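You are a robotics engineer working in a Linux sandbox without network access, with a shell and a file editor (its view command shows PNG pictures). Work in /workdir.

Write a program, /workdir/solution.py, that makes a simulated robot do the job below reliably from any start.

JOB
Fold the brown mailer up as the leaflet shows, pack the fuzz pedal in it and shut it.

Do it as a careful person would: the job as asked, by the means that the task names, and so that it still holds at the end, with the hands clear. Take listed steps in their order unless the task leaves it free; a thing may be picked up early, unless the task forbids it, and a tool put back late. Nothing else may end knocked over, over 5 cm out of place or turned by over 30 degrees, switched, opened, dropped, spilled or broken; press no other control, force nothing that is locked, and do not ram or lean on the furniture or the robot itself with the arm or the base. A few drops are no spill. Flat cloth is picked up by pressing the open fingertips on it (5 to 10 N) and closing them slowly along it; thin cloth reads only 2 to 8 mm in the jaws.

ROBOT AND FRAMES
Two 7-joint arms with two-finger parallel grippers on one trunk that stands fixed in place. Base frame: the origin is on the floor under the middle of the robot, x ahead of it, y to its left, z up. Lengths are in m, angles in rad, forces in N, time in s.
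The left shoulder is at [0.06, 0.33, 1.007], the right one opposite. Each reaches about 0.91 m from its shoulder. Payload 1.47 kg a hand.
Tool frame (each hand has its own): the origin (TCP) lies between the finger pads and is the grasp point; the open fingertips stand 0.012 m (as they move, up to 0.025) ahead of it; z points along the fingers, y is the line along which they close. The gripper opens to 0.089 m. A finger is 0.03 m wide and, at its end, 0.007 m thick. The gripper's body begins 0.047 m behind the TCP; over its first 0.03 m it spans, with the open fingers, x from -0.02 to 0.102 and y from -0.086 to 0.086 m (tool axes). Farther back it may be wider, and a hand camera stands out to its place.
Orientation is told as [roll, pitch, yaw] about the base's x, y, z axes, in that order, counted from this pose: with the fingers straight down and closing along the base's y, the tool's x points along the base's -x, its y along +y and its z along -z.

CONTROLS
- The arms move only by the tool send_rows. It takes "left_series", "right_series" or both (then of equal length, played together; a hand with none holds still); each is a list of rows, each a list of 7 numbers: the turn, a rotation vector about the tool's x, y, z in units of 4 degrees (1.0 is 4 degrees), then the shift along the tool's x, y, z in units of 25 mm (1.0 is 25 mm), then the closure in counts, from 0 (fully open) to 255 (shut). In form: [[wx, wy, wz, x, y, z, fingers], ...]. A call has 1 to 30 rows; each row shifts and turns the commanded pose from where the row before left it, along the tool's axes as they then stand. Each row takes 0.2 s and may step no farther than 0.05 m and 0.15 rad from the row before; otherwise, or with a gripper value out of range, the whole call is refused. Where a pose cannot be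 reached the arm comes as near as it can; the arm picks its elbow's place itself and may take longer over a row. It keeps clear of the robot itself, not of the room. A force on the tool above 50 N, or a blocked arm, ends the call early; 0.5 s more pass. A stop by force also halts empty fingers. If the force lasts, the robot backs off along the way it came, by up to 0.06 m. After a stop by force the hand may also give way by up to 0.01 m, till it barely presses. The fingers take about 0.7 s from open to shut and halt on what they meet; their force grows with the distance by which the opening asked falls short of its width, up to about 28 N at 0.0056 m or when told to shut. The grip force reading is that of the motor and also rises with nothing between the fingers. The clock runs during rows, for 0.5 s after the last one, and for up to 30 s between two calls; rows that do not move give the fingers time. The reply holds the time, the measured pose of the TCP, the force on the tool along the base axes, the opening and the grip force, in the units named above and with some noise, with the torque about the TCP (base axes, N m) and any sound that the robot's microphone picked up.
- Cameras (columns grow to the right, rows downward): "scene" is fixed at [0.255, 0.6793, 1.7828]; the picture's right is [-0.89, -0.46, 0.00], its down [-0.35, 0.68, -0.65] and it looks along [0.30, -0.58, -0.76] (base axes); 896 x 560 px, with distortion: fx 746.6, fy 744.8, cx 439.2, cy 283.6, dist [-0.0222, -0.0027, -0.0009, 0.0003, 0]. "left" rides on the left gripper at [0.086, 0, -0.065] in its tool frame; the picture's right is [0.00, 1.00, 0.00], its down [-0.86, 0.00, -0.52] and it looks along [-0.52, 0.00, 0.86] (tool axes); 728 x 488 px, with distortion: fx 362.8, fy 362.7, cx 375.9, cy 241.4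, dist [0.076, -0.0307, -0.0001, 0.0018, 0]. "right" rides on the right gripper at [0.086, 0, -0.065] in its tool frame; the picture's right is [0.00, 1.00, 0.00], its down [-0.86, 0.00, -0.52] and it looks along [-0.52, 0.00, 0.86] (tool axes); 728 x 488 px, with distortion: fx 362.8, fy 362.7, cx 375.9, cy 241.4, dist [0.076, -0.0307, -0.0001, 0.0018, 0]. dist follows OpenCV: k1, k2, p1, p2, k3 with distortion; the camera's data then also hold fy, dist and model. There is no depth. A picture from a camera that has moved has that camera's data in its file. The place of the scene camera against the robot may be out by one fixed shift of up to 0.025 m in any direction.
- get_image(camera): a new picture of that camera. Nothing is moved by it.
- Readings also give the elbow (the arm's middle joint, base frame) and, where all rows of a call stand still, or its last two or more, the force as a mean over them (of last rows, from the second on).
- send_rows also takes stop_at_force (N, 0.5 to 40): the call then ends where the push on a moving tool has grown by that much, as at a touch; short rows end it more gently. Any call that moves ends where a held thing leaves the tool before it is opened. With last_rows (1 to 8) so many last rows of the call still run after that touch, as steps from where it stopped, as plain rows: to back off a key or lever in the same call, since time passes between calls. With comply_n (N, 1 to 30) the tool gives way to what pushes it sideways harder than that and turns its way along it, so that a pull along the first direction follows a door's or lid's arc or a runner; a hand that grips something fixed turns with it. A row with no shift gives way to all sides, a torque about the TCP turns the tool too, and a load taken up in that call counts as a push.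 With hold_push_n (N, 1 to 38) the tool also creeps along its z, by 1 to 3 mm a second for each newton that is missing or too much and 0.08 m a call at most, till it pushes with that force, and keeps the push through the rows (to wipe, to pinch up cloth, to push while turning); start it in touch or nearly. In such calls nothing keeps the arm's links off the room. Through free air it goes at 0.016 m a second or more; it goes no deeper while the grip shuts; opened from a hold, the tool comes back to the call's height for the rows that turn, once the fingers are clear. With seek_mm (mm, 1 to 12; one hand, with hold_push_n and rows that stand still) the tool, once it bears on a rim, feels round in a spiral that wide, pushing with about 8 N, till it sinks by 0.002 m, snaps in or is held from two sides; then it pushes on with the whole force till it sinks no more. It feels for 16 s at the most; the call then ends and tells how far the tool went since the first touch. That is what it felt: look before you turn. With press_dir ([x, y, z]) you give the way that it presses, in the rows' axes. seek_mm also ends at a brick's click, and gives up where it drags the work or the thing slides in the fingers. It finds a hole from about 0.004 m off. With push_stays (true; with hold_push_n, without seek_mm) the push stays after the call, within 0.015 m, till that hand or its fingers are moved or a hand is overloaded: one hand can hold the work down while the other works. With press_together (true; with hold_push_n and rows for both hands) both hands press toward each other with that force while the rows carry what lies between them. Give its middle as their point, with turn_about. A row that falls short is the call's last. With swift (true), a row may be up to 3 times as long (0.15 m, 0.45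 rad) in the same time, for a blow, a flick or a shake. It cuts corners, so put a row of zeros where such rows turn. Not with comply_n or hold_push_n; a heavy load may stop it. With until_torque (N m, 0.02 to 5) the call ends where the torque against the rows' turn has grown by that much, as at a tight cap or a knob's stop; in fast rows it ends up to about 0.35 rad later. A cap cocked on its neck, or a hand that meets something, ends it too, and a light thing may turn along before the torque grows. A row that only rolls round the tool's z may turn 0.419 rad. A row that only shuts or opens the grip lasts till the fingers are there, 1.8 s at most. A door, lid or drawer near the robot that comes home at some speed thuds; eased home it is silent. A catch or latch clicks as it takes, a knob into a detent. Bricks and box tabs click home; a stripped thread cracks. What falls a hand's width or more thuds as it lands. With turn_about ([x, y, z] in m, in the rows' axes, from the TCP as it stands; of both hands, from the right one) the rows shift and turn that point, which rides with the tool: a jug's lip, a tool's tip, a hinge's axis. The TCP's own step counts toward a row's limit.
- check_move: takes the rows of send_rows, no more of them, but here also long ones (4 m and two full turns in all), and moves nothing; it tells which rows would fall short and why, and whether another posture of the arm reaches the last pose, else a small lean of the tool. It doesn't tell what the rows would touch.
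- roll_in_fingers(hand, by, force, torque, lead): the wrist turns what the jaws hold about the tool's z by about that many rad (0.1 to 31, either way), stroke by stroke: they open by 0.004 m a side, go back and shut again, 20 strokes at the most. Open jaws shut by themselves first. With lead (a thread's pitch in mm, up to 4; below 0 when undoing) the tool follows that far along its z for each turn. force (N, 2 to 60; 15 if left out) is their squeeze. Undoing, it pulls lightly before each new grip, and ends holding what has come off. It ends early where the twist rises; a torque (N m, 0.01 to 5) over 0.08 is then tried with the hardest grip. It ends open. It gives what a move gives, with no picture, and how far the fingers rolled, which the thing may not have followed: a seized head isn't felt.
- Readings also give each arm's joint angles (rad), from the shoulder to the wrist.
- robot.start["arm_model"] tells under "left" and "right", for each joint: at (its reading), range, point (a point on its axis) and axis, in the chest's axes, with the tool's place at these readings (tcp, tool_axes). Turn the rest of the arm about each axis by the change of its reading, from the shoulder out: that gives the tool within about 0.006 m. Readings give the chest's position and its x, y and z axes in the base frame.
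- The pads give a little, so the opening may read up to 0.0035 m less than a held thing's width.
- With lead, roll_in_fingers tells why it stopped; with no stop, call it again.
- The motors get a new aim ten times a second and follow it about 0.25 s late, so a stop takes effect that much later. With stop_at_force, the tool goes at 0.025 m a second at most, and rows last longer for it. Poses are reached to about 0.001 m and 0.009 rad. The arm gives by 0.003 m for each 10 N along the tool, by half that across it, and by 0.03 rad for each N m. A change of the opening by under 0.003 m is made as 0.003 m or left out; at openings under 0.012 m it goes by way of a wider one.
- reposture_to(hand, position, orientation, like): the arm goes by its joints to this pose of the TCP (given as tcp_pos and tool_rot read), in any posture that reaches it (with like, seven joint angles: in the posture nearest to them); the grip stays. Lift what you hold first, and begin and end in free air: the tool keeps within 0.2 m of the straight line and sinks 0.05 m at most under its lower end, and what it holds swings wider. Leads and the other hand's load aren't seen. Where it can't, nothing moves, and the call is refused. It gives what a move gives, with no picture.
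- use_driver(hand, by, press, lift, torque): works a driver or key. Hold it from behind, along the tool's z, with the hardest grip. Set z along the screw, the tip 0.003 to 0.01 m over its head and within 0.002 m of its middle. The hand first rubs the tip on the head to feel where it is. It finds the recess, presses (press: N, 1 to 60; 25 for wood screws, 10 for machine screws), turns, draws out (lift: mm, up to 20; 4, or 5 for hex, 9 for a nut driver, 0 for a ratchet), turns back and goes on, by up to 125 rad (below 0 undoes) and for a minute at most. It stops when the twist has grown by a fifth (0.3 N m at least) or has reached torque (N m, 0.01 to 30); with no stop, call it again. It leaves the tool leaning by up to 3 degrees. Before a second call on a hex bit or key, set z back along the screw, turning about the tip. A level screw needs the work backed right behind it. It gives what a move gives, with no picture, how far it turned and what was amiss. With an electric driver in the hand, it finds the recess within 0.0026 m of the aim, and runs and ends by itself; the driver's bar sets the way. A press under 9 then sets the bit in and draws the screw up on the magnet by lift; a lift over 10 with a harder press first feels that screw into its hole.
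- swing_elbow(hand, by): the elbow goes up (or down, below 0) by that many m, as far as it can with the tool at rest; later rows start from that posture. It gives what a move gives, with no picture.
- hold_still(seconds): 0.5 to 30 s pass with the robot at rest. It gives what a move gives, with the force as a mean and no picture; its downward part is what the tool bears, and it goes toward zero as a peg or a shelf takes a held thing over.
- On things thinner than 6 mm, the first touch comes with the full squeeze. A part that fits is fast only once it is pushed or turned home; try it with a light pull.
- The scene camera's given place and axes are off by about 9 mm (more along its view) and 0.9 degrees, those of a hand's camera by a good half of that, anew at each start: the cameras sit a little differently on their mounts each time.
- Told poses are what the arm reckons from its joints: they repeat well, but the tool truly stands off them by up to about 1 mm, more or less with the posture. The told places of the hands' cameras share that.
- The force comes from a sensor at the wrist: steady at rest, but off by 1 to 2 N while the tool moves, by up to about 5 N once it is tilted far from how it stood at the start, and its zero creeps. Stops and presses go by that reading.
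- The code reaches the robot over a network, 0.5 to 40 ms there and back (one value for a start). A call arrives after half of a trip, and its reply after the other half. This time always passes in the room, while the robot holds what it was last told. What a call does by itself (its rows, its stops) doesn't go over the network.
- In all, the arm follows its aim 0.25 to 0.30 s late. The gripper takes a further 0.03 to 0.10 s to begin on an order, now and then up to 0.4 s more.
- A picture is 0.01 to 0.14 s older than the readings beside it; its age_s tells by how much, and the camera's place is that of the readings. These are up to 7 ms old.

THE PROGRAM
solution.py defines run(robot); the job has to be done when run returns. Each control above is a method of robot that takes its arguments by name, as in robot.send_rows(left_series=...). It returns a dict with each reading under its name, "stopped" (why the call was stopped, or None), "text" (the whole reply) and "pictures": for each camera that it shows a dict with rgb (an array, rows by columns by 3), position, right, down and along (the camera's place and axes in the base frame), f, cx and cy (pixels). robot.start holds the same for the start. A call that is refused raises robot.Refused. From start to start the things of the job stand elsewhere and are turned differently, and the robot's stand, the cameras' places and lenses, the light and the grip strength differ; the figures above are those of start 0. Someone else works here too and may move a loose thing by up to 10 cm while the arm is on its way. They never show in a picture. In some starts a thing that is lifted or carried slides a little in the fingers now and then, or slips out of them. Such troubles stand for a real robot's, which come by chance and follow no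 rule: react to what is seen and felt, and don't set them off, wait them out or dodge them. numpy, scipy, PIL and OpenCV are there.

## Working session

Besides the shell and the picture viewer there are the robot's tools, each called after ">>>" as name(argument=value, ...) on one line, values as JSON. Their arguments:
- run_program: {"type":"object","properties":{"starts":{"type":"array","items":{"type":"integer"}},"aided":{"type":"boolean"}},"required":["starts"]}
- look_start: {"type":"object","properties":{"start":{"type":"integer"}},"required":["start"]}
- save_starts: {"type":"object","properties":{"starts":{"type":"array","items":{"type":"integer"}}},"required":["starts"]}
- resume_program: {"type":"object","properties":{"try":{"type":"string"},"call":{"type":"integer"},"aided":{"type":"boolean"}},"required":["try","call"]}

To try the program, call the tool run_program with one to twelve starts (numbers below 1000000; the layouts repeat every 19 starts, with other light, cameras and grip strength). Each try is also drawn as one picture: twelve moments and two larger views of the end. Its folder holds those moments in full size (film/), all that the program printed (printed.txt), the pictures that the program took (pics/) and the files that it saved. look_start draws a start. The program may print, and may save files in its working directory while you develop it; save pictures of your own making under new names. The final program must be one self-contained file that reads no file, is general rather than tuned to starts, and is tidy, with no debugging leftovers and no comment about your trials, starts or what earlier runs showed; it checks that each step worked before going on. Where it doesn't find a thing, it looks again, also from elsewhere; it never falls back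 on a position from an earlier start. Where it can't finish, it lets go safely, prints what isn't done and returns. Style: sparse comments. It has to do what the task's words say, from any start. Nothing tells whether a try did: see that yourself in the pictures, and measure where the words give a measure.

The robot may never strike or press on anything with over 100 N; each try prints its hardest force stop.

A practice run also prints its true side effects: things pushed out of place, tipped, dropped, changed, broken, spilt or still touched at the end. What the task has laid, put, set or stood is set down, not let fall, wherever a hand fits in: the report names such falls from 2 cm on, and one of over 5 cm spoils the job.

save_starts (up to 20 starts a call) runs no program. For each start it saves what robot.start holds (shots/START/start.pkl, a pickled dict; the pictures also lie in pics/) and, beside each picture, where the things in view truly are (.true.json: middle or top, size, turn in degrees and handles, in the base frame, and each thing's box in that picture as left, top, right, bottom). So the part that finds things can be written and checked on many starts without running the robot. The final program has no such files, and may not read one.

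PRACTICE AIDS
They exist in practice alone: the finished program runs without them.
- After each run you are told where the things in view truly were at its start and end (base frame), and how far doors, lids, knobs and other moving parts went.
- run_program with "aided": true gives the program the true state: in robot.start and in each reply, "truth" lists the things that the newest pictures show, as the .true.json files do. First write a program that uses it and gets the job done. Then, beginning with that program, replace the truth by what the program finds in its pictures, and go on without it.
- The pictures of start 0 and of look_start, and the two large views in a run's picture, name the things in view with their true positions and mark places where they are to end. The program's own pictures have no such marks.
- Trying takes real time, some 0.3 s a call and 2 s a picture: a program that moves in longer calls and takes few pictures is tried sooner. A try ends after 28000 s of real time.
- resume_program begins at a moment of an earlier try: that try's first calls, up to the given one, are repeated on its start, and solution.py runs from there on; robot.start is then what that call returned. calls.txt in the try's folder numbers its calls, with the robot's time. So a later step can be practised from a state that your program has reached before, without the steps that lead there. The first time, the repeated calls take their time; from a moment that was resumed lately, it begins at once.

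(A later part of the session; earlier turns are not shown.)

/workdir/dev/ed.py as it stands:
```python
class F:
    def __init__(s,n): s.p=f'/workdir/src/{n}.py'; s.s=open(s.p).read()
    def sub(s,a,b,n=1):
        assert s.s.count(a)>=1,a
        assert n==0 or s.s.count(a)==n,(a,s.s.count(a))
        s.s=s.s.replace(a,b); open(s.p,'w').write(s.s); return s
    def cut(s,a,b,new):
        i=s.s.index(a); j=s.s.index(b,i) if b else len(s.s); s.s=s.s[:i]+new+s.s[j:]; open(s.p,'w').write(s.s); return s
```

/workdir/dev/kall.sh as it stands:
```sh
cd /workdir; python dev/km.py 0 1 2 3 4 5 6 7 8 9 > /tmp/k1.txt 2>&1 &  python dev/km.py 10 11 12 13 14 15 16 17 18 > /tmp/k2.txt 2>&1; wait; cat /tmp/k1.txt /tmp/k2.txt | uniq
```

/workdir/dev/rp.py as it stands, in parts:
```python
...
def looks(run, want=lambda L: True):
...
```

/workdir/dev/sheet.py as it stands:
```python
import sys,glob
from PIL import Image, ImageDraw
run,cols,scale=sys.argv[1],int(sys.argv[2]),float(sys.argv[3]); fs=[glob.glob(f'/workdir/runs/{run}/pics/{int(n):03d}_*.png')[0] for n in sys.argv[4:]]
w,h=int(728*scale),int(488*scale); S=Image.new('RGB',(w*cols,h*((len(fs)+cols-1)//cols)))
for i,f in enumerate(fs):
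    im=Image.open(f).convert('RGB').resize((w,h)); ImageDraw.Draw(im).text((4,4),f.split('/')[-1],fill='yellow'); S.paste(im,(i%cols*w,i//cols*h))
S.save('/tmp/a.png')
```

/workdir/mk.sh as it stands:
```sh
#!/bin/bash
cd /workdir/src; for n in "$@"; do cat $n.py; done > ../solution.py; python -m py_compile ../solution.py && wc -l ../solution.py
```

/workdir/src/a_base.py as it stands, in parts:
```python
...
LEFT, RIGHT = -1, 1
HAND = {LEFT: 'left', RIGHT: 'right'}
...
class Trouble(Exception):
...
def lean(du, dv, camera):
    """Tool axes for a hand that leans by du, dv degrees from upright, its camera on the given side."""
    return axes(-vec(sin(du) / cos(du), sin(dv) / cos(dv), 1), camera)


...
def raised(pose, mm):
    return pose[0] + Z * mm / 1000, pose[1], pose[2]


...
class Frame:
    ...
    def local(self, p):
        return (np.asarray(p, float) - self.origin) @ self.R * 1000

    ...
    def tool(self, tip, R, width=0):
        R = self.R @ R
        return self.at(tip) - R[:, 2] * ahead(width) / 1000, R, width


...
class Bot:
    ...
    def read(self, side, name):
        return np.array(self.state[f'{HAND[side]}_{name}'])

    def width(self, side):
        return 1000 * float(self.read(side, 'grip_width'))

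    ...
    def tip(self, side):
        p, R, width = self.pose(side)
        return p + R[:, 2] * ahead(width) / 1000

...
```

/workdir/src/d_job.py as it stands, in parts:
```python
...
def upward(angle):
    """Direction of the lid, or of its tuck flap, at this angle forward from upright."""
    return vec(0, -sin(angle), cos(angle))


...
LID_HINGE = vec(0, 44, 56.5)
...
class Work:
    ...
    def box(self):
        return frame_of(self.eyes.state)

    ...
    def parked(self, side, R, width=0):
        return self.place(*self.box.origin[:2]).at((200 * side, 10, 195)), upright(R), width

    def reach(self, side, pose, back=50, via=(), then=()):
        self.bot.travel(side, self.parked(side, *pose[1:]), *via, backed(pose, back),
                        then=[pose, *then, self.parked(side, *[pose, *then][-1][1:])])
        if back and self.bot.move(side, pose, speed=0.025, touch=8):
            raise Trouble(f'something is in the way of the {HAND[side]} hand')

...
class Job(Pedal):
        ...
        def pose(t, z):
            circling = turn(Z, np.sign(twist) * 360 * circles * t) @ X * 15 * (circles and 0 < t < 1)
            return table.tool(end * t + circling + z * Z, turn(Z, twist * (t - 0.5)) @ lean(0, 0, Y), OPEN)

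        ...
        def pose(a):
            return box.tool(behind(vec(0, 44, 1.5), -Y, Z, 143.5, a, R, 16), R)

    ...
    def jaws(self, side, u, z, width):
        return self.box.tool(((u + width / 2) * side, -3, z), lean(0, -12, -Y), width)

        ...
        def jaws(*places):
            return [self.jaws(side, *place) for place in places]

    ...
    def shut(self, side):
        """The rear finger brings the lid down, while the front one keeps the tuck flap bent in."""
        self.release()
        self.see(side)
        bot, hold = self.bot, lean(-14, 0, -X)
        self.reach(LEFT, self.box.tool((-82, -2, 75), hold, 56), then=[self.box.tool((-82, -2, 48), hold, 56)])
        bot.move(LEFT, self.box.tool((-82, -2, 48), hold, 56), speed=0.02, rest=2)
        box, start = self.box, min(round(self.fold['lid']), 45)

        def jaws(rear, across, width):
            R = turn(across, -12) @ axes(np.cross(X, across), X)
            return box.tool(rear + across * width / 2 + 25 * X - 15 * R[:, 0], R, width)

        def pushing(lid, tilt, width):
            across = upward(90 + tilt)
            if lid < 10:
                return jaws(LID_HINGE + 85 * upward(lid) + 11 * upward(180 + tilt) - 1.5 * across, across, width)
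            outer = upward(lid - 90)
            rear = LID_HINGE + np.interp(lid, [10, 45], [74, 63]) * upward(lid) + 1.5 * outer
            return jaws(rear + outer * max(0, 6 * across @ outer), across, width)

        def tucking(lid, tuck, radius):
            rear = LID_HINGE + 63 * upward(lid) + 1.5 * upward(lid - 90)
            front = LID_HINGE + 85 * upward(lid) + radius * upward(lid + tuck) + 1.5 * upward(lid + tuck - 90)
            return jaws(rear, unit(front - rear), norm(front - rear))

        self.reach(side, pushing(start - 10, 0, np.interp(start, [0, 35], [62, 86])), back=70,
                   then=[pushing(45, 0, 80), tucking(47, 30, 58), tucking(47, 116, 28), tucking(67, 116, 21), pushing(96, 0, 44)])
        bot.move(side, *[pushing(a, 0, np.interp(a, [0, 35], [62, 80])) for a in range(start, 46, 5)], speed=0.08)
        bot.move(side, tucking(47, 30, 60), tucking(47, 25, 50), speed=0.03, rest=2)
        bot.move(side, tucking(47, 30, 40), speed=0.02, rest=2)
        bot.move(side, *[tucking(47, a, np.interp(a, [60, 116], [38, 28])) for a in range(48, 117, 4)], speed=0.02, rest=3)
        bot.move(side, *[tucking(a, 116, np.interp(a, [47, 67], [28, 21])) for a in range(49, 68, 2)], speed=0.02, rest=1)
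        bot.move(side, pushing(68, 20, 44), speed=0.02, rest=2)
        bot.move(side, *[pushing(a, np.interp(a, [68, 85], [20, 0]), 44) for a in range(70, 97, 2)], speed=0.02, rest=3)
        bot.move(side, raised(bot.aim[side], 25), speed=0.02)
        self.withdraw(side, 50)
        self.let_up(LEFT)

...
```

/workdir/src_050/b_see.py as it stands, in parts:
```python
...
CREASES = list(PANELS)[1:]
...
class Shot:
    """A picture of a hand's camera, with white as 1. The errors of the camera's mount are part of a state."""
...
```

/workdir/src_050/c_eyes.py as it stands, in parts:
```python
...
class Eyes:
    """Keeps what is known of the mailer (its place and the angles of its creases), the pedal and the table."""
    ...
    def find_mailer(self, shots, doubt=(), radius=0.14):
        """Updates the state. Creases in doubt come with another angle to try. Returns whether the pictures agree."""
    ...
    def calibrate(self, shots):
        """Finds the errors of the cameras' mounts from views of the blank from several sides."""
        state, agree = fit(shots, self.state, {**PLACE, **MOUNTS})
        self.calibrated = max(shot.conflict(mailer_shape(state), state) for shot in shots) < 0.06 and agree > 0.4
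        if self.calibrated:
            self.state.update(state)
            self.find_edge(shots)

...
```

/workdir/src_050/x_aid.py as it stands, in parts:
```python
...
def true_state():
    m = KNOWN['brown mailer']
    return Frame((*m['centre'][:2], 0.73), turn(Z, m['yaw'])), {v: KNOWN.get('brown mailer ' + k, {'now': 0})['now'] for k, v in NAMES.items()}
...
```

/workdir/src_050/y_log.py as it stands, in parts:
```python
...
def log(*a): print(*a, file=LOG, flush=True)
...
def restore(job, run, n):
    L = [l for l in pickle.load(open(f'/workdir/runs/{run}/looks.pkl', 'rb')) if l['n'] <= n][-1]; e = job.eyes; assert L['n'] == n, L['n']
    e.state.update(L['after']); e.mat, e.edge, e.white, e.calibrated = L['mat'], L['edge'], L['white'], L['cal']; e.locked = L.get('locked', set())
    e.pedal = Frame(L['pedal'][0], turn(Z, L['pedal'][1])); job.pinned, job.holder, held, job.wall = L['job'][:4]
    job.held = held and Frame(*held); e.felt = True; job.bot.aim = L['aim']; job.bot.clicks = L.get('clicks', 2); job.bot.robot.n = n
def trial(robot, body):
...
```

```bash
cd /workdir; python - <<'E'
exec(open('dev/ed.py').read())
f=F('d_job')
f.sub("tucking(47, 116, 28), tucking(67, 116, 21)","tucking(47, 122, 28), tucking(67, 122, 21)")
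f.sub("np.interp(a, [60, 116], [38, 28])) for a in range(48, 117, 4)]","np.interp(a, [60, 122], [38, 28])) for a in range(50, 123, 4)]")
f.sub("tucking(a, 116, np.interp","tucking(a, 122, np.interp")
E
python - <<'E'
exec(open('/workdir/dev/rp.py').read())
C=[L for L in pickle.load(open('/workdir/runs/051_start106/looks.pkl','rb')) if L['kind']=='c'][0]
def shot(n):
    f=glob.glob(f'/workdir/runs/050_start106/pics/{n:03d}_*.png')[0]; s=LEFT if 'left' in f else RIGHT
    p={k:np.array(v) if isinstance(v,list) else v for k,v in json.load(open(f[:-4]+'.json')).items()}; p['rgb']=np.array(Image.open(f).convert('RGB')); return Shot(s,p,C['white'][s])
for dz in (0,0.001):
    e=Eyes(None); e.state.update(C['before']); e.state['z']+=dz; e.mat,e.edge,e.felt=C['mat'],C['edge'],True
    print(e.find_mailer([shot(110)])); e.calibrate([shot(n) for n in (117,121,124,132,135,139)])
    print(e.calibrated,e.state['z'],[round(float(1000*e.state[s,i]),1) for s in(-1,1) for i in range(6)])
    L=[L for L in pickle.load(open('/workdir/runs/051_start106/looks.pkl','rb')) if L['n']==469][0]
    e.state.update({k:L['after'][k] for k in [*CREASES,'x','y','yaw']}); e.locked=L['locked']
    print(e.find_mailer([shot(608),shot(612)]),e.state['x'],e.state['y'],e.state['yaw'],e.state['lid'])
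E
cat > src/z6.py <<'E'


def body(j):
    restore(j, '051_start106', 469)
    j.bot.aim = {s: j.bot.pose(s) for s in HAND}
    j.bot.move(RIGHT, j.parked(RIGHT, *j.bot.aim[RIGHT][1:]))
    move, see = j.bot.move, j.see
    def mv(side, *way, **k):
        r = move(side, *way, **k)
        if sys._getframe(1).f_code.co_name == 'shut':
            t = true_state()
            log(j.bot.robot.n, HAND[side][0], 'L%.1f T%.1f F%.1f B%.1f W%.0f,%.0f' % (t['lid'], t['tuck'], t['front'], t['back'], t['wing', LEFT], t['wing', RIGHT]), '@%.1f,%.1f/%.0f' % (1000 * (t['x'] - j.fold['x']), 1000 * (t['y'] - j.fold['y']), t['yaw'] - j.fold['yaw']), 'w%.1f/%.1f' % (j.bot.width(side), j.bot.aim[side][2]), j.bot.read(side, 'contact_force').round(0))
        return r
    def see2(*a):
        see(*a); j.fold['x'] += OFFSET
    j.bot.move, j.see = mv, see2
    j.shut(RIGHT)


OFFSET = -0.002
def run(robot):
    trial(robot, body)
E
./mk.sh a_base b_see c_eyes d_job y_log z6
```

```text
True
True 0.7299328037473823 [-1.5, -5.2, -8.6, -5.9, 3.6, 11.9, 1.4, 1.1, 1.0, -6.9, 3.7, 0.5]
True 0.4431630853494494 0.040564137892589794 -88.87542094633244 -42.37377167107631
True
True 0.7309315321439297 [-1.4, -4.8, -9.4, -6.0, 3.5, 11.8, 1.4, 1.7, 0.1, -6.9, 3.7, 0.4]
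True 0.4431283711495429 0.040586200435144215 -88.8876885466143 -42.417403753656544
1532 ../solution.py
```

>>> resume_program(try="050_start106", call=551, aided=true)

```text
start 106: the program ran to its end; ended at 938 s after 33 calls; force stops 0; side effects: none; picture: runs/054_start106/film.png
truly, at the start (base frame, m): brown mailer middle [0.478, 0.186, 0.732], turned 147.0 degrees; fuzz pedal middle [0.588, -0.091, 0.745], turned -22.0 degrees; brown mailer inside top [0.476, 0.183, 0.733], turned 147.0 degrees; black piano key middle [0.447, 0.386, 0.744], turned -88.0 degrees; brown mailer left lid wing middle [0.472, 0.022, 0.732], turned to -0.0 degrees (shut 90.0, open 0.0); g piano key middle [0.459, 0.438, 0.738], turned -93.0 degrees; brown mailer tuck flap middle [0.366, 0.012, 0.732], turned to 0.0 degrees (shut 90.0, open 0.0); e piano key middle [0.459, 0.49, 0.738], turned -87.0 degrees; key rail middle [0.615, 0.37, 0.739], turned -2.0 degrees; brown mailer right front ear middle [0.439, 0.294, 0.732], turned to -0.0 degrees (shut 90.0, open 0.0); brown mailer lid middle [0.401, 0.067, 0.732], turned to -0.0 degrees (shut 90.0, open 0.0); b piano key middle [0.459, 0.542, 0.738], turned -93.0 degrees; brown mailer front wall middle [0.516, 0.246, 0.732], turned to -0.0 degrees (shut 90.0, open 0.0); brown mailer left back ear middle [0.517, 0.078, 0.732], turned to 0.0 degrees (shut 90.0, open 0.0); brown mailer right outer wall middle [0.391, 0.242, 0.732], turned to -0.0 degrees (shut 90.0, open 0.0); brown mailer right wall top middle [0.365, 0.259, 0.732], turned to -0.0 degrees (shut 90.0, open 0.0)
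truly, at the end (base frame, m): brown mailer middle [0.444, 0.04, 0.731], turned -89.0 degrees; fuzz pedal middle [0.441, 0.042, 0.748], turned -88.0 degrees; brown mailer inside top [0.448, 0.04, 0.733], turned -89.0 degrees; brown mailer right wall top middle [0.446, -0.033, 0.786], turned to 93.8 degrees (shut 90.0, open 0.0); brown mailer left wall top middle [0.443, 0.112, 0.786], turned to 93.7 degrees (shut 90.0, open 0.0); brown mailer right outer wall middle [0.446, -0.036, 0.759], turned to 89.5 degrees (shut 90.0, open 0.0); brown mailer left outer wall middle [0.443, 0.116, 0.759], turned to 89.5 degrees (shut 90.0, open 0.0); brown mailer right lid wing middle [0.447, -0.023, 0.765], turned to 95.3 degrees (shut 90.0, open 0.0); brown mailer right inner wall middle [0.446, -0.029, 0.759], turned to 85.5 degrees (shut 90.0, open 0.0); brown mailer left lid wing middle [0.445, 0.103, 0.765], turned to 95.0 degrees (shut 90.0, open 0.0); brown mailer right back ear middle [0.47, -0.032, 0.757], turned to 89.3 degrees (shut 90.0, open 0.0); brown mailer right front ear middle [0.42, -0.033, 0.757], turned to 89.3 degrees (shut 90.0, open 0.0); brown mailer left inner wall middle [0.443, 0.109, 0.759], turned to 85.5 degrees (shut 90.0, open 0.0); black piano key middle [0.447, 0.386, 0.744], turned -88.0 degrees; brown mailer lid middle [0.445, 0.04, 0.785], turned to 91.5 degrees (shut 90.0, open 0.0); brown mailer back wall middle [0.488, 0.041, 0.759], turned to 91.0 degrees (shut 90.0, open 0.0)
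truly, parts that move: brown mailer left lid wing turns from 90 (shut) to 0 (open) degrees: -0 at the start, -0 to 95 on the way, 95 at the end; brown mailer tuck flap turns from 90 (shut) to 0 (open) degrees: 0 at the start, 0 to 110.4 on the way, 88 at the end; brown mailer right front ear turns from 90 (shut) to 0 (open) degrees: -0 at the start, -0 to 89.3 on the way, 89.3 at the end; brown mailer lid turns from 90 (shut) to 0 (open) degrees: -0 at the start, -45.2 to 91.5 on the way, 91.5 at the end; brown mailer front wall turns from 90 (shut) to 0 (open) degrees: -0 at the start, -0 to 89.4 on the way, 89.3 at the end; brown mailer left back ear turns from 90 (shut) to 0 (open) degrees: 0 at the start, 0 to 90 on the way, 89.3 at the end; brown mailer right outer wall turns from 90 (shut) to 0 (open) degrees: -0 at the start, -0 to 89.5 on the way, 89.5 at the end; brown mailer right wall top turns from 90 (shut) to 0 (open) degrees: -0 at the start, -0 to 93.8 on the way, 93.8 at the end
[498] END ok 937.9
```

```bash
cd /workdir; grep -E '^[0-9]+ [lr] ' runs/054_start106/log.txt
```

```text
480 l L-41.8 T52.4 F89.2 B89.1 W95,95 @2.7,-0.7/-0 w57.9/56.0 [-4.  2. 17.]
485 r L42.9 T52.5 F89.4 B91.2 W95,95 @2.7,-0.7/-0 w79.5/80.0 [2. 1. 0.]
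486 r L46.6 T52.5 F89.4 B91.4 W95,95 @2.7,-0.7/-0 w71.1/71.2 [0. 1. 2.]
487 r L46.2 T52.4 F89.4 B91.4 W95,95 @2.7,-0.7/-0 w60.3/60.8 [0. 1. 2.]
488 r L48.4 T110.4 F89.4 B91.4 W95,95 @2.7,-0.7/-0 w27.6/27.4 [-2.  1.  3.]
489 r L65.8 T107.9 F89.4 B91.4 W95,95 @2.7,-0.7/-0 w24.9/23.5 [-2.  0.  3.]
490 r L66.5 T105.1 F89.4 B91.4 W95,95 @2.7,-0.7/-0 w44.1/44.0 [1. 0. 1.]
491 r L91.5 T88.0 F89.3 B91.4 W95,95 @2.7,-0.7/-0 w44.1/44.0 [0. 0. 5.]
492 r L91.5 T88.0 F89.3 B91.4 W95,95 @2.7,-0.7/-0 w43.5/44.0 [0. 0. 0.]
```

```bash
cd /workdir; sed -i 's/tucking(47, 122, 28), tucking(67, 122, 21)/tucking(47, 124, 28), tucking(67, 124, 21)/; s/np.interp(a, \[60, 122\], \[38, 28\])) for a in range(50, 123, 4)\]/np.interp(a, [60, 124], [38, 28])) for a in range(48, 125, 4)]/; s/tucking(a, 122, np.interp/tucking(a, 124, np.interp/' src/d_job.py; grep -n "124" src/d_job.py | cut -c1-150; sed -i 's/OFFSET = -0.002/OFFSET = 0.0028/' src/z6.py; ./mk.sh a_base b_see c_eyes d_job y_log z6
```

```text
710:                   then=[pushing(45, 0, 80), tucking(47, 30, 58), tucking(47, 124, 28), tucking(67, 124, 21), pushing(96, 0, 44)])
714:        bot.move(side, *[tucking(47, a, np.interp(a, [60, 124], [38, 28])) for a in range(48, 125, 4)], speed=0.02, rest=3)
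715:        bot.move(side, *[tucking(a, 124, np.interp(a, [47, 67], [28, 21])) for a in range(49, 68, 2)], speed=0.02, rest=1)
1532 ../solution.py
```

>>> resume_program(try="050_start106", call=551, aided=true)

```text
start 106: the program ran to its end; ended at 942 s after 33 calls; force stops 0; side effects: none; picture: runs/055_start106/film.png
truly, at the start (base frame, m): brown mailer middle [0.478, 0.186, 0.732], turned 147.0 degrees; fuzz pedal middle [0.588, -0.091, 0.745], turned -22.0 degrees; brown mailer inside top [0.476, 0.183, 0.733], turned 147.0 degrees; black piano key middle [0.447, 0.386, 0.744], turned -88.0 degrees; brown mailer left lid wing middle [0.472, 0.022, 0.732], turned to -0.0 degrees (shut 90.0, open 0.0); g piano key middle [0.459, 0.438, 0.738], turned -93.0 degrees; brown mailer tuck flap middle [0.366, 0.012, 0.732], turned to 0.0 degrees (shut 90.0, open 0.0); e piano key middle [0.459, 0.49, 0.738], turned -87.0 degrees; key rail middle [0.615, 0.37, 0.739], turned -2.0 degrees; brown mailer right front ear middle [0.439, 0.294, 0.732], turned to -0.0 degrees (shut 90.0, open 0.0); brown mailer lid middle [0.401, 0.067, 0.732], turned to -0.0 degrees (shut 90.0, open 0.0); b piano key middle [0.459, 0.542, 0.738], turned -93.0 degrees; brown mailer front wall middle [0.516, 0.246, 0.732], turned to -0.0 degrees (shut 90.0, open 0.0); brown mailer left back ear middle [0.517, 0.078, 0.732], turned to 0.0 degrees (shut 90.0, open 0.0); brown mailer right outer wall middle [0.391, 0.242, 0.732], turned to -0.0 degrees (shut 90.0, open 0.0); brown mailer right wall top middle [0.365, 0.259, 0.732], turned to -0.0 degrees (shut 90.0, open 0.0)
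truly, at the end (base frame, m): brown mailer middle [0.447, 0.038, 0.731], turned -88.0 degrees; fuzz pedal middle [0.444, 0.04, 0.748], turned -88.0 degrees; brown mailer inside top [0.451, 0.038, 0.733], turned -88.0 degrees; brown mailer right lid wing middle [0.448, -0.025, 0.799], turned to 95.3 degrees (shut 90.0, open 0.0); brown mailer right wall top middle [0.449, -0.035, 0.786], turned to 92.9 degrees (shut 90.0, open 0.0); brown mailer left lid wing middle [0.445, 0.101, 0.799], turned to 94.9 degrees (shut 90.0, open 0.0); brown mailer left wall top middle [0.446, 0.111, 0.786], turned to 93.8 degrees (shut 90.0, open 0.0); brown mailer right outer wall middle [0.449, -0.038, 0.759], turned to 89.5 degrees (shut 90.0, open 0.0); brown mailer right inner wall middle [0.449, -0.031, 0.759], turned to 86.3 degrees (shut 90.0, open 0.0); brown mailer right back ear middle [0.474, -0.034, 0.757], turned to 89.3 degrees (shut 90.0, open 0.0); brown mailer right front ear middle [0.424, -0.035, 0.757], turned to 89.3 degrees (shut 90.0, open 0.0); brown mailer tuck flap middle [0.413, 0.037, 0.861], turned to -12.9 degrees (shut 90.0, open 0.0); brown mailer left outer wall middle [0.445, 0.114, 0.759], turned to 89.5 degrees (shut 90.0, open 0.0); brown mailer left inner wall middle [0.446, 0.107, 0.759], turned to 85.5 degrees (shut 90.0, open 0.0); brown mailer left front ear middle [0.42, 0.11, 0.757], turned to 89.3 degrees (shut 90.0, open 0.0); brown mailer lid middle [0.459, 0.038, 0.814], turned to 48.4 degrees (shut 90.0, open 0.0)
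truly, parts that move: brown mailer left lid wing turns from 90 (shut) to 0 (open) degrees: -0 at the start, -0 to 95 on the way, 94.9 at the end; brown mailer tuck flap turns from 90 (shut) to 0 (open) degrees: 0 at the start, -61.6 to 59.5 on the way, -12.9 at the end; brown mailer right front ear turns from 90 (shut) to 0 (open) degrees: -0 at the start, -0 to 89.3 on the way, 89.3 at the end; brown mailer lid turns from 90 (shut) to 0 (open) degrees: -0 at the start, -44.6 to 89.1 on the way, 48.4 at the end; brown mailer front wall turns from 90 (shut) to 0 (open) degrees: -0 at the start, -0 to 89.9 on the way, 89.9 at the end; brown mailer left back ear turns from 90 (shut) to 0 (open) degrees: 0 at the start, 0 to 90.1 on the way, 89.3 at the end; brown mailer right outer wall turns from 90 (shut) to 0 (open) degrees: -0 at the start, -0 to 89.5 on the way, 89.5 at the end; brown mailer right wall top turns from 90 (shut) to 0 (open) degrees: -0 at the start, -0 to 93.8 on the way, 92.9 at the end
[498] END ok 941.6
```

```bash
cd /workdir; grep -E '^[0-9]+ [lr] ' runs/055_start106/log.txt
```

```text
480 l L-41.8 T52.4 F89.2 B89.1 W95,95 @-2.0,-0.7/-0 w57.9/56.0 [-6.  3. 20.]
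485 r L43.4 T-36.2 F89.4 B89.6 W95,95 @-2.0,-2.7/-1 w80.1/80.0 [-2. -2.  6.]
486 r L42.2 T-5.9 F89.4 B91.4 W95,95 @-2.0,-2.7/-1 w71.7/71.2 [1. 1. 2.]
487 r L46.5 T-5.5 F89.4 B88.6 W95,95 @-2.0,-2.7/-1 w62.4/60.8 [-4.  0.  6.]
488 r L45.2 T-4.8 F89.5 B91.4 W95,95 @2.0,-2.7/1 w26.7/26.7 [1. 0. 2.]
489 r L64.3 T-10.6 F89.5 B91.4 W95,95 @2.0,-2.7/1 w23.1/22.9 [1. 1. 2.]
490 r L65.4 T-7.3 F89.5 B91.4 W95,95 @1.0,-2.7/-0 w44.4/44.0 [ 2. -1.  2.]
491 r L89.1 T-61.6 F89.9 B91.4 W95,95 @2.0,-2.7/-0 w45.6/44.0 [-2. -2. 10.]
492 r L71.4 T-37.5 F89.9 B91.4 W95,95 @2.0,-2.7/-0 w44.4/44.0 [1. 0. 2.]
```

```bash
cd /workdir; python dev/sheet.py 050_start106 3 0.55 608 644 647; python - <<'E'
exec(open('dev/ed.py').read())
f=F('d_job')
f.cut("        def pushing(lid, tilt, width):","        def tucking(","""        def pushing(lid, tilt, width, gap=0):
            across, outer = upward(90 + tilt), upward(lid - 90)
            if lid < 10:
                rear = 85 * upward(lid) + 8 * upward(180 + tilt) - 1.5 * across
            else:
                rear = np.interp(lid, [10, 45], [76, 63]) * upward(lid) + outer * (1.5 + max(0, 6 * across @ outer))
            return jaws(LID_HINGE + rear - gap * across, across, width)

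""")
f.sub("pushing(start - 10, 0, np.interp(start, [0, 35], [62, 86]))","pushing(start, 0, np.interp(start, [0, 35], [62, 88]), 11)")
E
sed -n '/def shut/,/def attempt/p' src/d_job.py | sed -n 8,24p;  ./mk.sh a_base b_see c_eyes d_job y_log z6
```

```text
        box, start = self.box, min(round(self.fold['lid']), 45)

        def jaws(rear, across, width):
            R = turn(across, -12) @ axes(np.cross(X, across), X)
            return box.tool(rear + across * width / 2 + 25 * X - 15 * R[:, 0], R, width)

        def pushing(lid, tilt, width, gap=0):
            across, outer = upward(90 + tilt), upward(lid - 90)
            if lid < 10:
                rear = 85 * upward(lid) + 8 * upward(180 + tilt) - 1.5 * across
            else:
                rear = np.interp(lid, [10, 45], [76, 63]) * upward(lid) + outer * (1.5 + max(0, 6 * across @ outer))
            return jaws(LID_HINGE + rear - gap * across, across, width)

        def tucking(lid, tuck, radius):
            rear = LID_HINGE + 63 * upward(lid) + 1.5 * upward(lid - 90)
            front = LID_HINGE + 85 * upward(lid) + radius * upward(lid + tuck) + 1.5 * upward(lid + tuck - 90)
1532 ../solution.py
```

View /tmp/a.png

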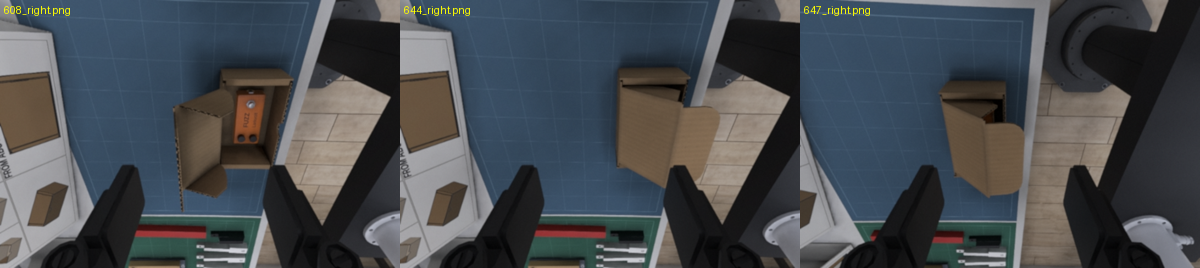

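>>> resume_program(try="050_start106", call=551, aided=true)

```text
start 106: the program ran to its end; ended at 940 s after 33 calls; force stops 0; side effects: none; picture: runs/056_start106/film.png
truly, at the start (base frame, m): brown mailer middle [0.478, 0.186, 0.732], turned 147.0 degrees; fuzz pedal middle [0.588, -0.091, 0.745], turned -22.0 degrees; brown mailer inside top [0.476, 0.183, 0.733], turned 147.0 degrees; black piano key middle [0.447, 0.386, 0.744], turned -88.0 degrees; brown mailer left lid wing middle [0.472, 0.022, 0.732], turned to -0.0 degrees (shut 90.0, open 0.0); g piano key middle [0.459, 0.438, 0.738], turned -93.0 degrees; brown mailer tuck flap middle [0.366, 0.012, 0.732], turned to 0.0 degrees (shut 90.0, open 0.0); e piano key middle [0.459, 0.49, 0.738], turned -87.0 degrees; key rail middle [0.615, 0.37, 0.739], turned -2.0 degrees; brown mailer right front ear middle [0.439, 0.294, 0.732], turned to -0.0 degrees (shut 90.0, open 0.0); brown mailer lid middle [0.401, 0.067, 0.732], turned to -0.0 degrees (shut 90.0, open 0.0); b piano key middle [0.459, 0.542, 0.738], turned -93.0 degrees; brown mailer front wall middle [0.516, 0.246, 0.732], turned to -0.0 degrees (shut 90.0, open 0.0); brown mailer left back ear middle [0.517, 0.078, 0.732], turned to 0.0 degrees (shut 90.0, open 0.0); brown mailer right outer wall middle [0.391, 0.242, 0.732], turned to -0.0 degrees (shut 90.0, open 0.0); brown mailer right wall top middle [0.365, 0.259, 0.732], turned to -0.0 degrees (shut 90.0, open 0.0)
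truly, at the end (base frame, m): brown mailer middle [0.443, 0.035, 0.731], turned -95.0 degrees; fuzz pedal middle [0.442, 0.038, 0.748], turned -93.0 degrees; brown mailer inside top [0.447, 0.035, 0.733], turned -95.0 degrees; brown mailer right wall top middle [0.437, -0.037, 0.786], turned to 93.6 degrees (shut 90.0, open 0.0); brown mailer left wall top middle [0.449, 0.107, 0.786], turned to 93.7 degrees (shut 90.0, open 0.0); brown mailer right outer wall middle [0.437, -0.041, 0.759], turned to 89.5 degrees (shut 90.0, open 0.0); brown mailer right back ear middle [0.462, -0.039, 0.757], turned to 89.3 degrees (shut 90.0, open 0.0); brown mailer right lid wing middle [0.44, -0.028, 0.765], turned to 95.3 degrees (shut 90.0, open 0.0); brown mailer right inner wall middle [0.438, -0.034, 0.759], turned to 85.6 degrees (shut 90.0, open 0.0); brown mailer right front ear middle [0.412, -0.035, 0.758], turned to 89.3 degrees (shut 90.0, open 0.0); brown mailer left outer wall middle [0.449, 0.111, 0.759], turned to 89.5 degrees (shut 90.0, open 0.0); brown mailer left lid wing middle [0.45, 0.097, 0.765], turned to 94.9 degrees (shut 90.0, open 0.0); brown mailer left inner wall middle [0.449, 0.104, 0.759], turned to 85.5 degrees (shut 90.0, open 0.0); black piano key middle [0.447, 0.386, 0.744], turned -88.0 degrees; brown mailer lid middle [0.444, 0.035, 0.784], turned to 91.4 degrees (shut 90.0, open 0.0); brown mailer back wall middle [0.487, 0.031, 0.759], turned to 91.2 degrees (shut 90.0, open 0.0)
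truly, parts that move: brown mailer left lid wing turns from 90 (shut) to 0 (open) degrees: -0 at the start, -0 to 95 on the way, 94.9 at the end; brown mailer tuck flap turns from 90 (shut) to 0 (open) degrees: 0 at the start, 0 to 128.6 on the way, 88.1 at the end; brown mailer right front ear turns from 90 (shut) to 0 (open) degrees: -0 at the start, -0 to 89.3 on the way, 89.3 at the end; brown mailer lid turns from 90 (shut) to 0 (open) degrees: -0 at the start, -41.8 to 91.5 on the way, 91.4 at the end; brown mailer front wall turns from 90 (shut) to 0 (open) degrees: -0 at the start, -0 to 89.5 on the way, 89.2 at the end; brown mailer left back ear turns from 90 (shut) to 0 (open) degrees: 0 at the start, 0 to 90.1 on the way, 89.3 at the end; brown mailer right outer wall turns from 90 (shut) to 0 (open) degrees: -0 at the start, -0 to 89.5 on the way, 89.5 at the end; brown mailer right wall top turns from 90 (shut) to 0 (open) degrees: -0 at the start, -0 to 93.8 on the way, 93.6 at the end
[498] END ok 939.8
```

```bash
cd /workdir; grep -E '^[0-9]+ [lr] |shut' runs/056_start106/log.txt | cut -c1-200
```

```text
480 l L-41.8 T52.4 F89.2 B89.1 W95,95 @-2.1,-0.6/-0 w57.9/56.0 [-6.  3. 20.]
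485 r L36.3 T40.9 F89.4 B91.3 W95,95 @-4.1,-3.6/-3 w80.1/80.0 [1. 0. 1.]
486 r L40.3 T41.0 F89.4 B91.4 W95,95 @-4.1,-3.6/-3 w71.7/71.2 [1. 1. 2.]
487 r L40.0 T42.4 F89.4 B91.4 W95,95 @-4.1,-3.6/-3 w60.9/60.8 [1. 1. 2.]
488 r L42.3 T128.6 F89.4 B91.4 W95,95 @-4.1,-3.6/-3 w26.4/26.7 [-2. -1.  4.]
490 r L62.7 T126.6 F89.5 B91.4 W95,95 @-2.1,-4.6/-5 w24.3/22.9 [-1. -0.  3.]
491 r L63.9 T106.0 F89.4 B91.4 W95,95 @-2.1,-5.6/-5 w44.1/44.0 [ 1. -1.  2.]
492 r L91.5 T88.0 F89.2 B91.4 W95,95 @-3.1,-5.6/-6 w44.1/44.0 [0. 0. 5.]
493 r L91.5 T88.1 F89.2 B91.4 W95,95 @-3.1,-5.6/-6 w43.5/44.0 [1. 1. 1.]
471-498 t940 shut: (q0.77 -1,1/0.3) [476]F89,B89 [485]L36,T41,@442,37,731/-92 [488]T129 [489]L53,<stopped in row 6 (right hand): the held thing left the tool; the commanded pose is now the measured on
```

```bash
cd /workdir; python - <<'E'
exec(open('dev/ed.py').read())
f=F('z6')
f.cut("    def mv(side","    def see2","""    def mv(side, *way, **k):
        mine = sys._getframe(1).f_code.co_name == 'shut'
        fine = mine and side == RIGHT and k.get('speed') == 0.08
        for i in range(len(way)) if fine else [0]:
            r = move(side, *(way[i:i + 1] if fine else way), **k)
            if mine:
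                t = true_state()
                log(j.bot.robot.n, HAND[side][0], 'L%.1f T%.1f B%.1f W%.0f,%.0f' % (t['lid'], t['tuck'], t['back'], t['wing', LEFT], t['wing', RIGHT]), '@%.0f,%.0f/%.0f' % (1000 * (t['x'] - j.fold['x']), 1000 * (t['y'] - j.fold['y']), t['yaw'] - j.fold['yaw']), 'w%.0f' % j.bot.width(side), j.box.local(j.bot.tip(side)).round(0)[1:], j.bot.read(side, 'contact_force').round(0))
        if fine: raise Trouble('enough')
        return r
""")
E
./mk.sh a_base b_see c_eyes d_job y_log z6
```

```text
1536 ../solution.py
```

>>> resume_program(try="050_start106", call=551, aided=true)

```text
start 106: the program ran to its end; ended at 926 s after 37 calls; force stops 0; side effects: pedal mailer lid is still touched; pedal mailer left roll is still touched; picture: runs/057_start106/film.png
truly, at the start (base frame, m): brown mailer middle [0.478, 0.186, 0.732], turned 147.0 degrees; fuzz pedal middle [0.588, -0.091, 0.745], turned -22.0 degrees; brown mailer inside top [0.476, 0.183, 0.733], turned 147.0 degrees; black piano key middle [0.447, 0.386, 0.744], turned -88.0 degrees; brown mailer left lid wing middle [0.472, 0.022, 0.732], turned to -0.0 degrees (shut 90.0, open 0.0); g piano key middle [0.459, 0.438, 0.738], turned -93.0 degrees; brown mailer tuck flap middle [0.366, 0.012, 0.732], turned to 0.0 degrees (shut 90.0, open 0.0); e piano key middle [0.459, 0.49, 0.738], turned -87.0 degrees; key rail middle [0.615, 0.37, 0.739], turned -2.0 degrees; brown mailer right front ear middle [0.439, 0.294, 0.732], turned to -0.0 degrees (shut 90.0, open 0.0); brown mailer lid middle [0.401, 0.067, 0.732], turned to -0.0 degrees (shut 90.0, open 0.0); b piano key middle [0.459, 0.542, 0.738], turned -93.0 degrees; brown mailer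 front wall middle [0.516, 0.246, 0.732], turned to -0.0 degrees (shut 90.0, open 0.0); brown mailer left back ear middle [0.517, 0.078, 0.732], turned to 0.0 degrees (shut 90.0, open 0.0); brown mailer right outer wall middle [0.391, 0.242, 0.732], turned to -0.0 degrees (shut 90.0, open 0.0); brown mailer right wall top middle [0.365, 0.259, 0.732], turned to -0.0 degrees (shut 90.0, open 0.0)
truly, at the end (base frame, m): brown mailer middle [0.444, 0.04, 0.731], turned -89.0 degrees; fuzz pedal middle [0.441, 0.041, 0.748], turned -89.0 degrees; brown mailer inside top [0.448, 0.04, 0.733], turned -89.0 degrees; brown mailer tuck flap middle [0.409, 0.039, 0.853], turned to 47.5 degrees (shut 90.0, open 0.0); brown mailer left lid wing middle [0.445, 0.102, 0.806], turned to 95.0 degrees (shut 90.0, open 0.0); brown mailer left wall top middle [0.443, 0.111, 0.786], turned to 93.8 degrees (shut 90.0, open 0.0); brown mailer left outer wall middle [0.443, 0.115, 0.759], turned to 90.5 degrees (shut 90.0, open 0.0); brown mailer lid middle [0.46, 0.04, 0.819], turned to 38.6 degrees (shut 90.0, open 0.0); brown mailer right lid wing middle [0.446, -0.023, 0.807], turned to 95.3 degrees (shut 90.0, open 0.0); brown mailer front wall middle [0.4, 0.039, 0.759], turned to 89.4 degrees (shut 90.0, open 0.0); brown mailer right wall top middle [0.445, -0.033, 0.786], turned to 93.8 degrees (shut 90.0, open 0.0); brown mailer back wall middle [0.487, 0.04, 0.759], turned to 90.8 degrees (shut 90.0, open 0.0); brown mailer right front ear middle [0.419, -0.033, 0.757], turned to 89.3 degrees (shut 90.0, open 0.0); brown mailer right inner wall middle [0.445, -0.029, 0.759], turned to 85.4 degrees (shut 90.0, open 0.0); brown mailer right outer wall middle [0.445, -0.037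, 0.759], turned to 89.5 degrees (shut 90.0, open 0.0); brown mailer right back ear middle [0.47, -0.033, 0.757], turned to 89.3 degrees (shut 90.0, open 0.0)
truly, parts that move: brown mailer left lid wing turns from 90 (shut) to 0 (open) degrees: -0 at the start, -0 to 95 on the way, 95 at the end; brown mailer tuck flap turns from 90 (shut) to 0 (open) degrees: 0 at the start, 0 to 52.4 on the way, 47.5 at the end; brown mailer right front ear turns from 90 (shut) to 0 (open) degrees: -0 at the start, -0 to 89.3 on the way, 89.3 at the end; brown mailer lid turns from 90 (shut) to 0 (open) degrees: -0 at the start, -41.8 to 38.6 on the way, 38.6 at the end; brown mailer front wall turns from 90 (shut) to 0 (open) degrees: -0 at the start, -0 to 89.4 on the way, 89.4 at the end; brown mailer left back ear turns from 90 (shut) to 0 (open) degrees: 0 at the start, 0 to 90.1 on the way, 90 at the end; brown mailer right outer wall turns from 90 (shut) to 0 (open) degrees: -0 at the start, -0 to 89.5 on the way, 89.5 at the end; brown mailer right wall top turns from 90 (shut) to 0 (open) degrees: -0 at the start, -0 to 93.8 on the way, 93.8 at the end
[502] TROUBLE enough
```

```bash
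cd /workdir; grep -E '^[0-9]+ [lr] ' runs/057_start106/log.txt | cut -c1-200
```

```text
480 l L-41.8 T52.4 B89.1 W95,95 @-2,-1/-0 w58 [-1. 55.] [-5.  3. 20.]
485 r L-41.8 T52.4 B89.3 W95,95 @-2,-1/-0 w62 [ 72. 115.] [ 0.  0. -1.]
486 r L-38.2 T52.4 B89.4 W95,95 @-2,-1/-0 w62 [ 66. 119.] [1. 1. 0.]
487 r L-33.4 T52.4 B89.4 W95,95 @-2,-1/-0 w62 [ 60. 124.] [1. 0. 0.]
488 r L-27.8 T52.4 B89.5 W95,95 @-2,-1/-0 w62 [ 53. 127.] [1. 0. 1.]
489 r L-23.1 T52.4 B89.6 W95,95 @-2,-1/-0 w62 [ 47. 130.] [ 1.  0. -0.]
490 r L-18.3 T52.4 B89.8 W95,95 @-2,-1/-0 w62 [ 40. 132.] [ 1.  0. -0.]
491 r L-13.9 T52.4 B89.9 W95,95 @-2,-1/-0 w62 [ 33. 135.] [1. 1. 0.]
492 r L-8.8 T52.4 B90.2 W95,95 @-2,-1/-0 w62 [ 25. 136.] [ 0.  0. -0.]
493 r L-3.9 T52.4 B90.3 W95,95 @-2,-1/-0 w62 [ 18. 136.] [1. 1. 0.]
494 r L0.2 T47.5 B90.4 W95,95 @-2,-1/-0 w65 [ 10. 137.] [ 2. -0. -0.]
495 r L6.4 T47.5 B90.5 W95,95 @-2,-1/-0 w65 [  1. 136.] [1. 0. 0.]
496 r L9.6 T47.5 B90.5 W95,95 @-2,-1/-0 w69 [ -5. 133.] [1. 0. 0.]
497 r L14.0 T47.5 B90.6 W95,95 @-2,-1/-0 w72 [-12. 130.] [ 1.  0. -0.]
498 r L20.4 T47.5 B90.6 W95,95 @-2,-1/-0 w72 [-19. 126.] [1. 0. 0.]
499 r L24.4 T47.5 B90.6 W95,95 @-2,-1/-0 w76 [-25. 122.] [1. 0. 0.]
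500 r L28.3 T47.5 B90.7 W95,95 @-2,-1/-0 w80 [-30. 118.] [1. 1. 1.]
501 r L34.0 T47.5 B90.8 W95,95 @-2,-1/-0 w80 [-35. 112.] [ 1. -1.  1.]
502 r L38.6 T47.5 B90.8 W95,95 @-2,-1/-0 w80 [-38. 108.] [1. 2. 2.]
```

```bash
cd /workdir; sed -i 's/tucking(47, 124, 28), tucking(67, 124, 21)/tucking(47, 122, 28), tucking(67, 122, 21)/; s/np.interp(a, \[60, 124\], \[38, 28\])) for a in range(48, 125, 4)\]/np.interp(a, [60, 122], [38, 28])) for a in range(50, 123, 4)]/; s/tucking(a, 124, np.interp/tucking(a, 122, np.interp/' src/d_job.py; python - <<'E'
exec(open('dev/ed.py').read())
f=F('d_job')
f.cut("        bot, hold = self.bot, lean(-14, 0, -X)","        box, start = self.box, min(","""        bot, pinning = self.bot, self.box.tool((-82, -2, 47.5), lean(-23, 0, -X), 56)
        self.reach(LEFT, raised(pinning, 27), then=[pinning])
        bot.move(LEFT, pinning, speed=0.02, rest=2)
""")
F('z6').sub("fine = mine and side == RIGHT and k.get('speed') == 0.08","fine = False")
E
./mk.sh a_base b_see c_eyes d_job y_log z6; bash dev/kall.sh | grep -E "shut|==" | grep -vE "^== [0-9]+ ok" | cut -c1-200
```

```text
1536 ../solution.py
```

>>> resume_program(try="050_start106", call=551, aided=true)

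```text
start 106: the program ran to its end; ended at 939 s after 33 calls; force stops 0; side effects: none; picture: runs/058_start106/film.png
truly, at the start (base frame, m): brown mailer middle [0.478, 0.186, 0.732], turned 147.0 degrees; fuzz pedal middle [0.588, -0.091, 0.745], turned -22.0 degrees; brown mailer inside top [0.476, 0.183, 0.733], turned 147.0 degrees; black piano key middle [0.447, 0.386, 0.744], turned -88.0 degrees; brown mailer left lid wing middle [0.472, 0.022, 0.732], turned to -0.0 degrees (shut 90.0, open 0.0); g piano key middle [0.459, 0.438, 0.738], turned -93.0 degrees; brown mailer tuck flap middle [0.366, 0.012, 0.732], turned to 0.0 degrees (shut 90.0, open 0.0); e piano key middle [0.459, 0.49, 0.738], turned -87.0 degrees; key rail middle [0.615, 0.37, 0.739], turned -2.0 degrees; brown mailer right front ear middle [0.439, 0.294, 0.732], turned to -0.0 degrees (shut 90.0, open 0.0); brown mailer lid middle [0.401, 0.067, 0.732], turned to -0.0 degrees (shut 90.0, open 0.0); b piano key middle [0.459, 0.542, 0.738], turned -93.0 degrees; brown mailer front wall middle [0.516, 0.246, 0.732], turned to -0.0 degrees (shut 90.0, open 0.0); brown mailer left back ear middle [0.517, 0.078, 0.732], turned to 0.0 degrees (shut 90.0, open 0.0); brown mailer right outer wall middle [0.391, 0.242, 0.732], turned to -0.0 degrees (shut 90.0, open 0.0); brown mailer right wall top middle [0.365, 0.259, 0.732], turned to -0.0 degrees (shut 90.0, open 0.0)
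truly, at the end (base frame, m): brown mailer middle [0.444, 0.04, 0.731], turned -89.0 degrees; fuzz pedal middle [0.441, 0.041, 0.748], turned -89.0 degrees; brown mailer inside top [0.448, 0.04, 0.733], turned -89.0 degrees; brown mailer right wall top middle [0.445, -0.033, 0.786], turned to 93.6 degrees (shut 90.0, open 0.0); brown mailer left wall top middle [0.443, 0.112, 0.786], turned to 93.6 degrees (shut 90.0, open 0.0); brown mailer right outer wall middle [0.445, -0.036, 0.759], turned to 89.5 degrees (shut 90.0, open 0.0); brown mailer left outer wall middle [0.443, 0.116, 0.759], turned to 89.5 degrees (shut 90.0, open 0.0); brown mailer right lid wing middle [0.447, -0.023, 0.765], turned to 95.3 degrees (shut 90.0, open 0.0); brown mailer right inner wall middle [0.445, -0.029, 0.759], turned to 85.6 degrees (shut 90.0, open 0.0); brown mailer right back ear middle [0.47, -0.033, 0.757], turned to 89.3 degrees (shut 90.0, open 0.0); brown mailer left lid wing middle [0.445, 0.102, 0.765], turned to 95.0 degrees (shut 90.0, open 0.0); brown mailer right front ear middle [0.42, -0.033, 0.757], turned to 89.3 degrees (shut 90.0, open 0.0); brown mailer left inner wall middle [0.443, 0.108, 0.759], turned to 85.6 degrees (shut 90.0, open 0.0); black piano key middle [0.447, 0.386, 0.744], turned -88.0 degrees; brown mailer lid middle [0.445, 0.04, 0.785], turned to 91.4 degrees (shut 90.0, open 0.0); brown mailer back wall middle [0.488, 0.04, 0.759], turned to 91.1 degrees (shut 90.0, open 0.0)
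truly, parts that move: brown mailer left lid wing turns from 90 (shut) to 0 (open) degrees: -0 at the start, -0 to 95 on the way, 95 at the end; brown mailer tuck flap turns from 90 (shut) to 0 (open) degrees: 0 at the start, 0 to 121.5 on the way, 88.1 at the end; brown mailer right front ear turns from 90 (shut) to 0 (open) degrees: -0 at the start, -0 to 89.3 on the way, 89.3 at the end; brown mailer lid turns from 90 (shut) to 0 (open) degrees: -0 at the start, -41.8 to 91.5 on the way, 91.4 at the end; brown mailer front wall turns from 90 (shut) to 0 (open) degrees: -0 at the start, -0 to 89.3 on the way, 89.3 at the end; brown mailer left back ear turns from 90 (shut) to 0 (open) degrees: 0 at the start, 0 to 90 on the way, 89.3 at the end; brown mailer right outer wall turns from 90 (shut) to 0 (open) degrees: -0 at the start, -0 to 89.5 on the way, 89.5 at the end; brown mailer right wall top turns from 90 (shut) to 0 (open) degrees: -0 at the start, -0 to 93.8 on the way, 93.6 at the end
[498] END ok 938.9
```

```bash
cd /workdir; grep -E '^[0-9]+ [lr] ' runs/058_start106/log.txt | cut -c1-200
```

```text
480 l L-41.8 T52.4 B89.1 W95,95 @-2,-1/-0 w58 [-1. 54.] [-4.  2. 20.]
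485 r L39.8 T52.3 B90.9 W95,95 @-2,-1/-0 w80 [-39. 107.] [ 1. -0.  2.]
486 r L43.0 T52.3 B91.4 W95,95 @-2,-1/-0 w72 [-32. 119.] [1. 2. 2.]
487 r L42.7 T52.3 B91.4 W95,95 @-2,-1/-0 w61 [-28. 116.] [1. 1. 2.]
488 r L45.3 T121.5 B91.4 W95,95 @-2,-1/-0 w27 [-16.  97.] [-2.  0.  3.]
489 r L63.9 T117.9 B91.4 W95,95 @-2,-1/-0 w26 [-26.  78.] [-1.  1.  2.]
490 r L64.3 T105.7 B91.4 W95,95 @-2,-1/-0 w44 [-36.  78.] [ 2. -1.  2.]
491 r L91.5 T88.0 B91.4 W95,95 @-2,-1/-0 w44 [-41.  58.] [0. 0. 6.]
492 r L91.4 T88.1 B91.4 W95,95 @-2,-1/-0 w44 [-42.  80.] [ 0.  0. -0.]
```

```bash
cd /workdir; ./mk.sh a_base b_see c_eyes d_job e_run; rm -rf src_059; cp -r src src_059; cp solution.py final_059.py; grep -n "open(\|pickle\|truth" solution.py
```

```text
1430 ../solution.py
```

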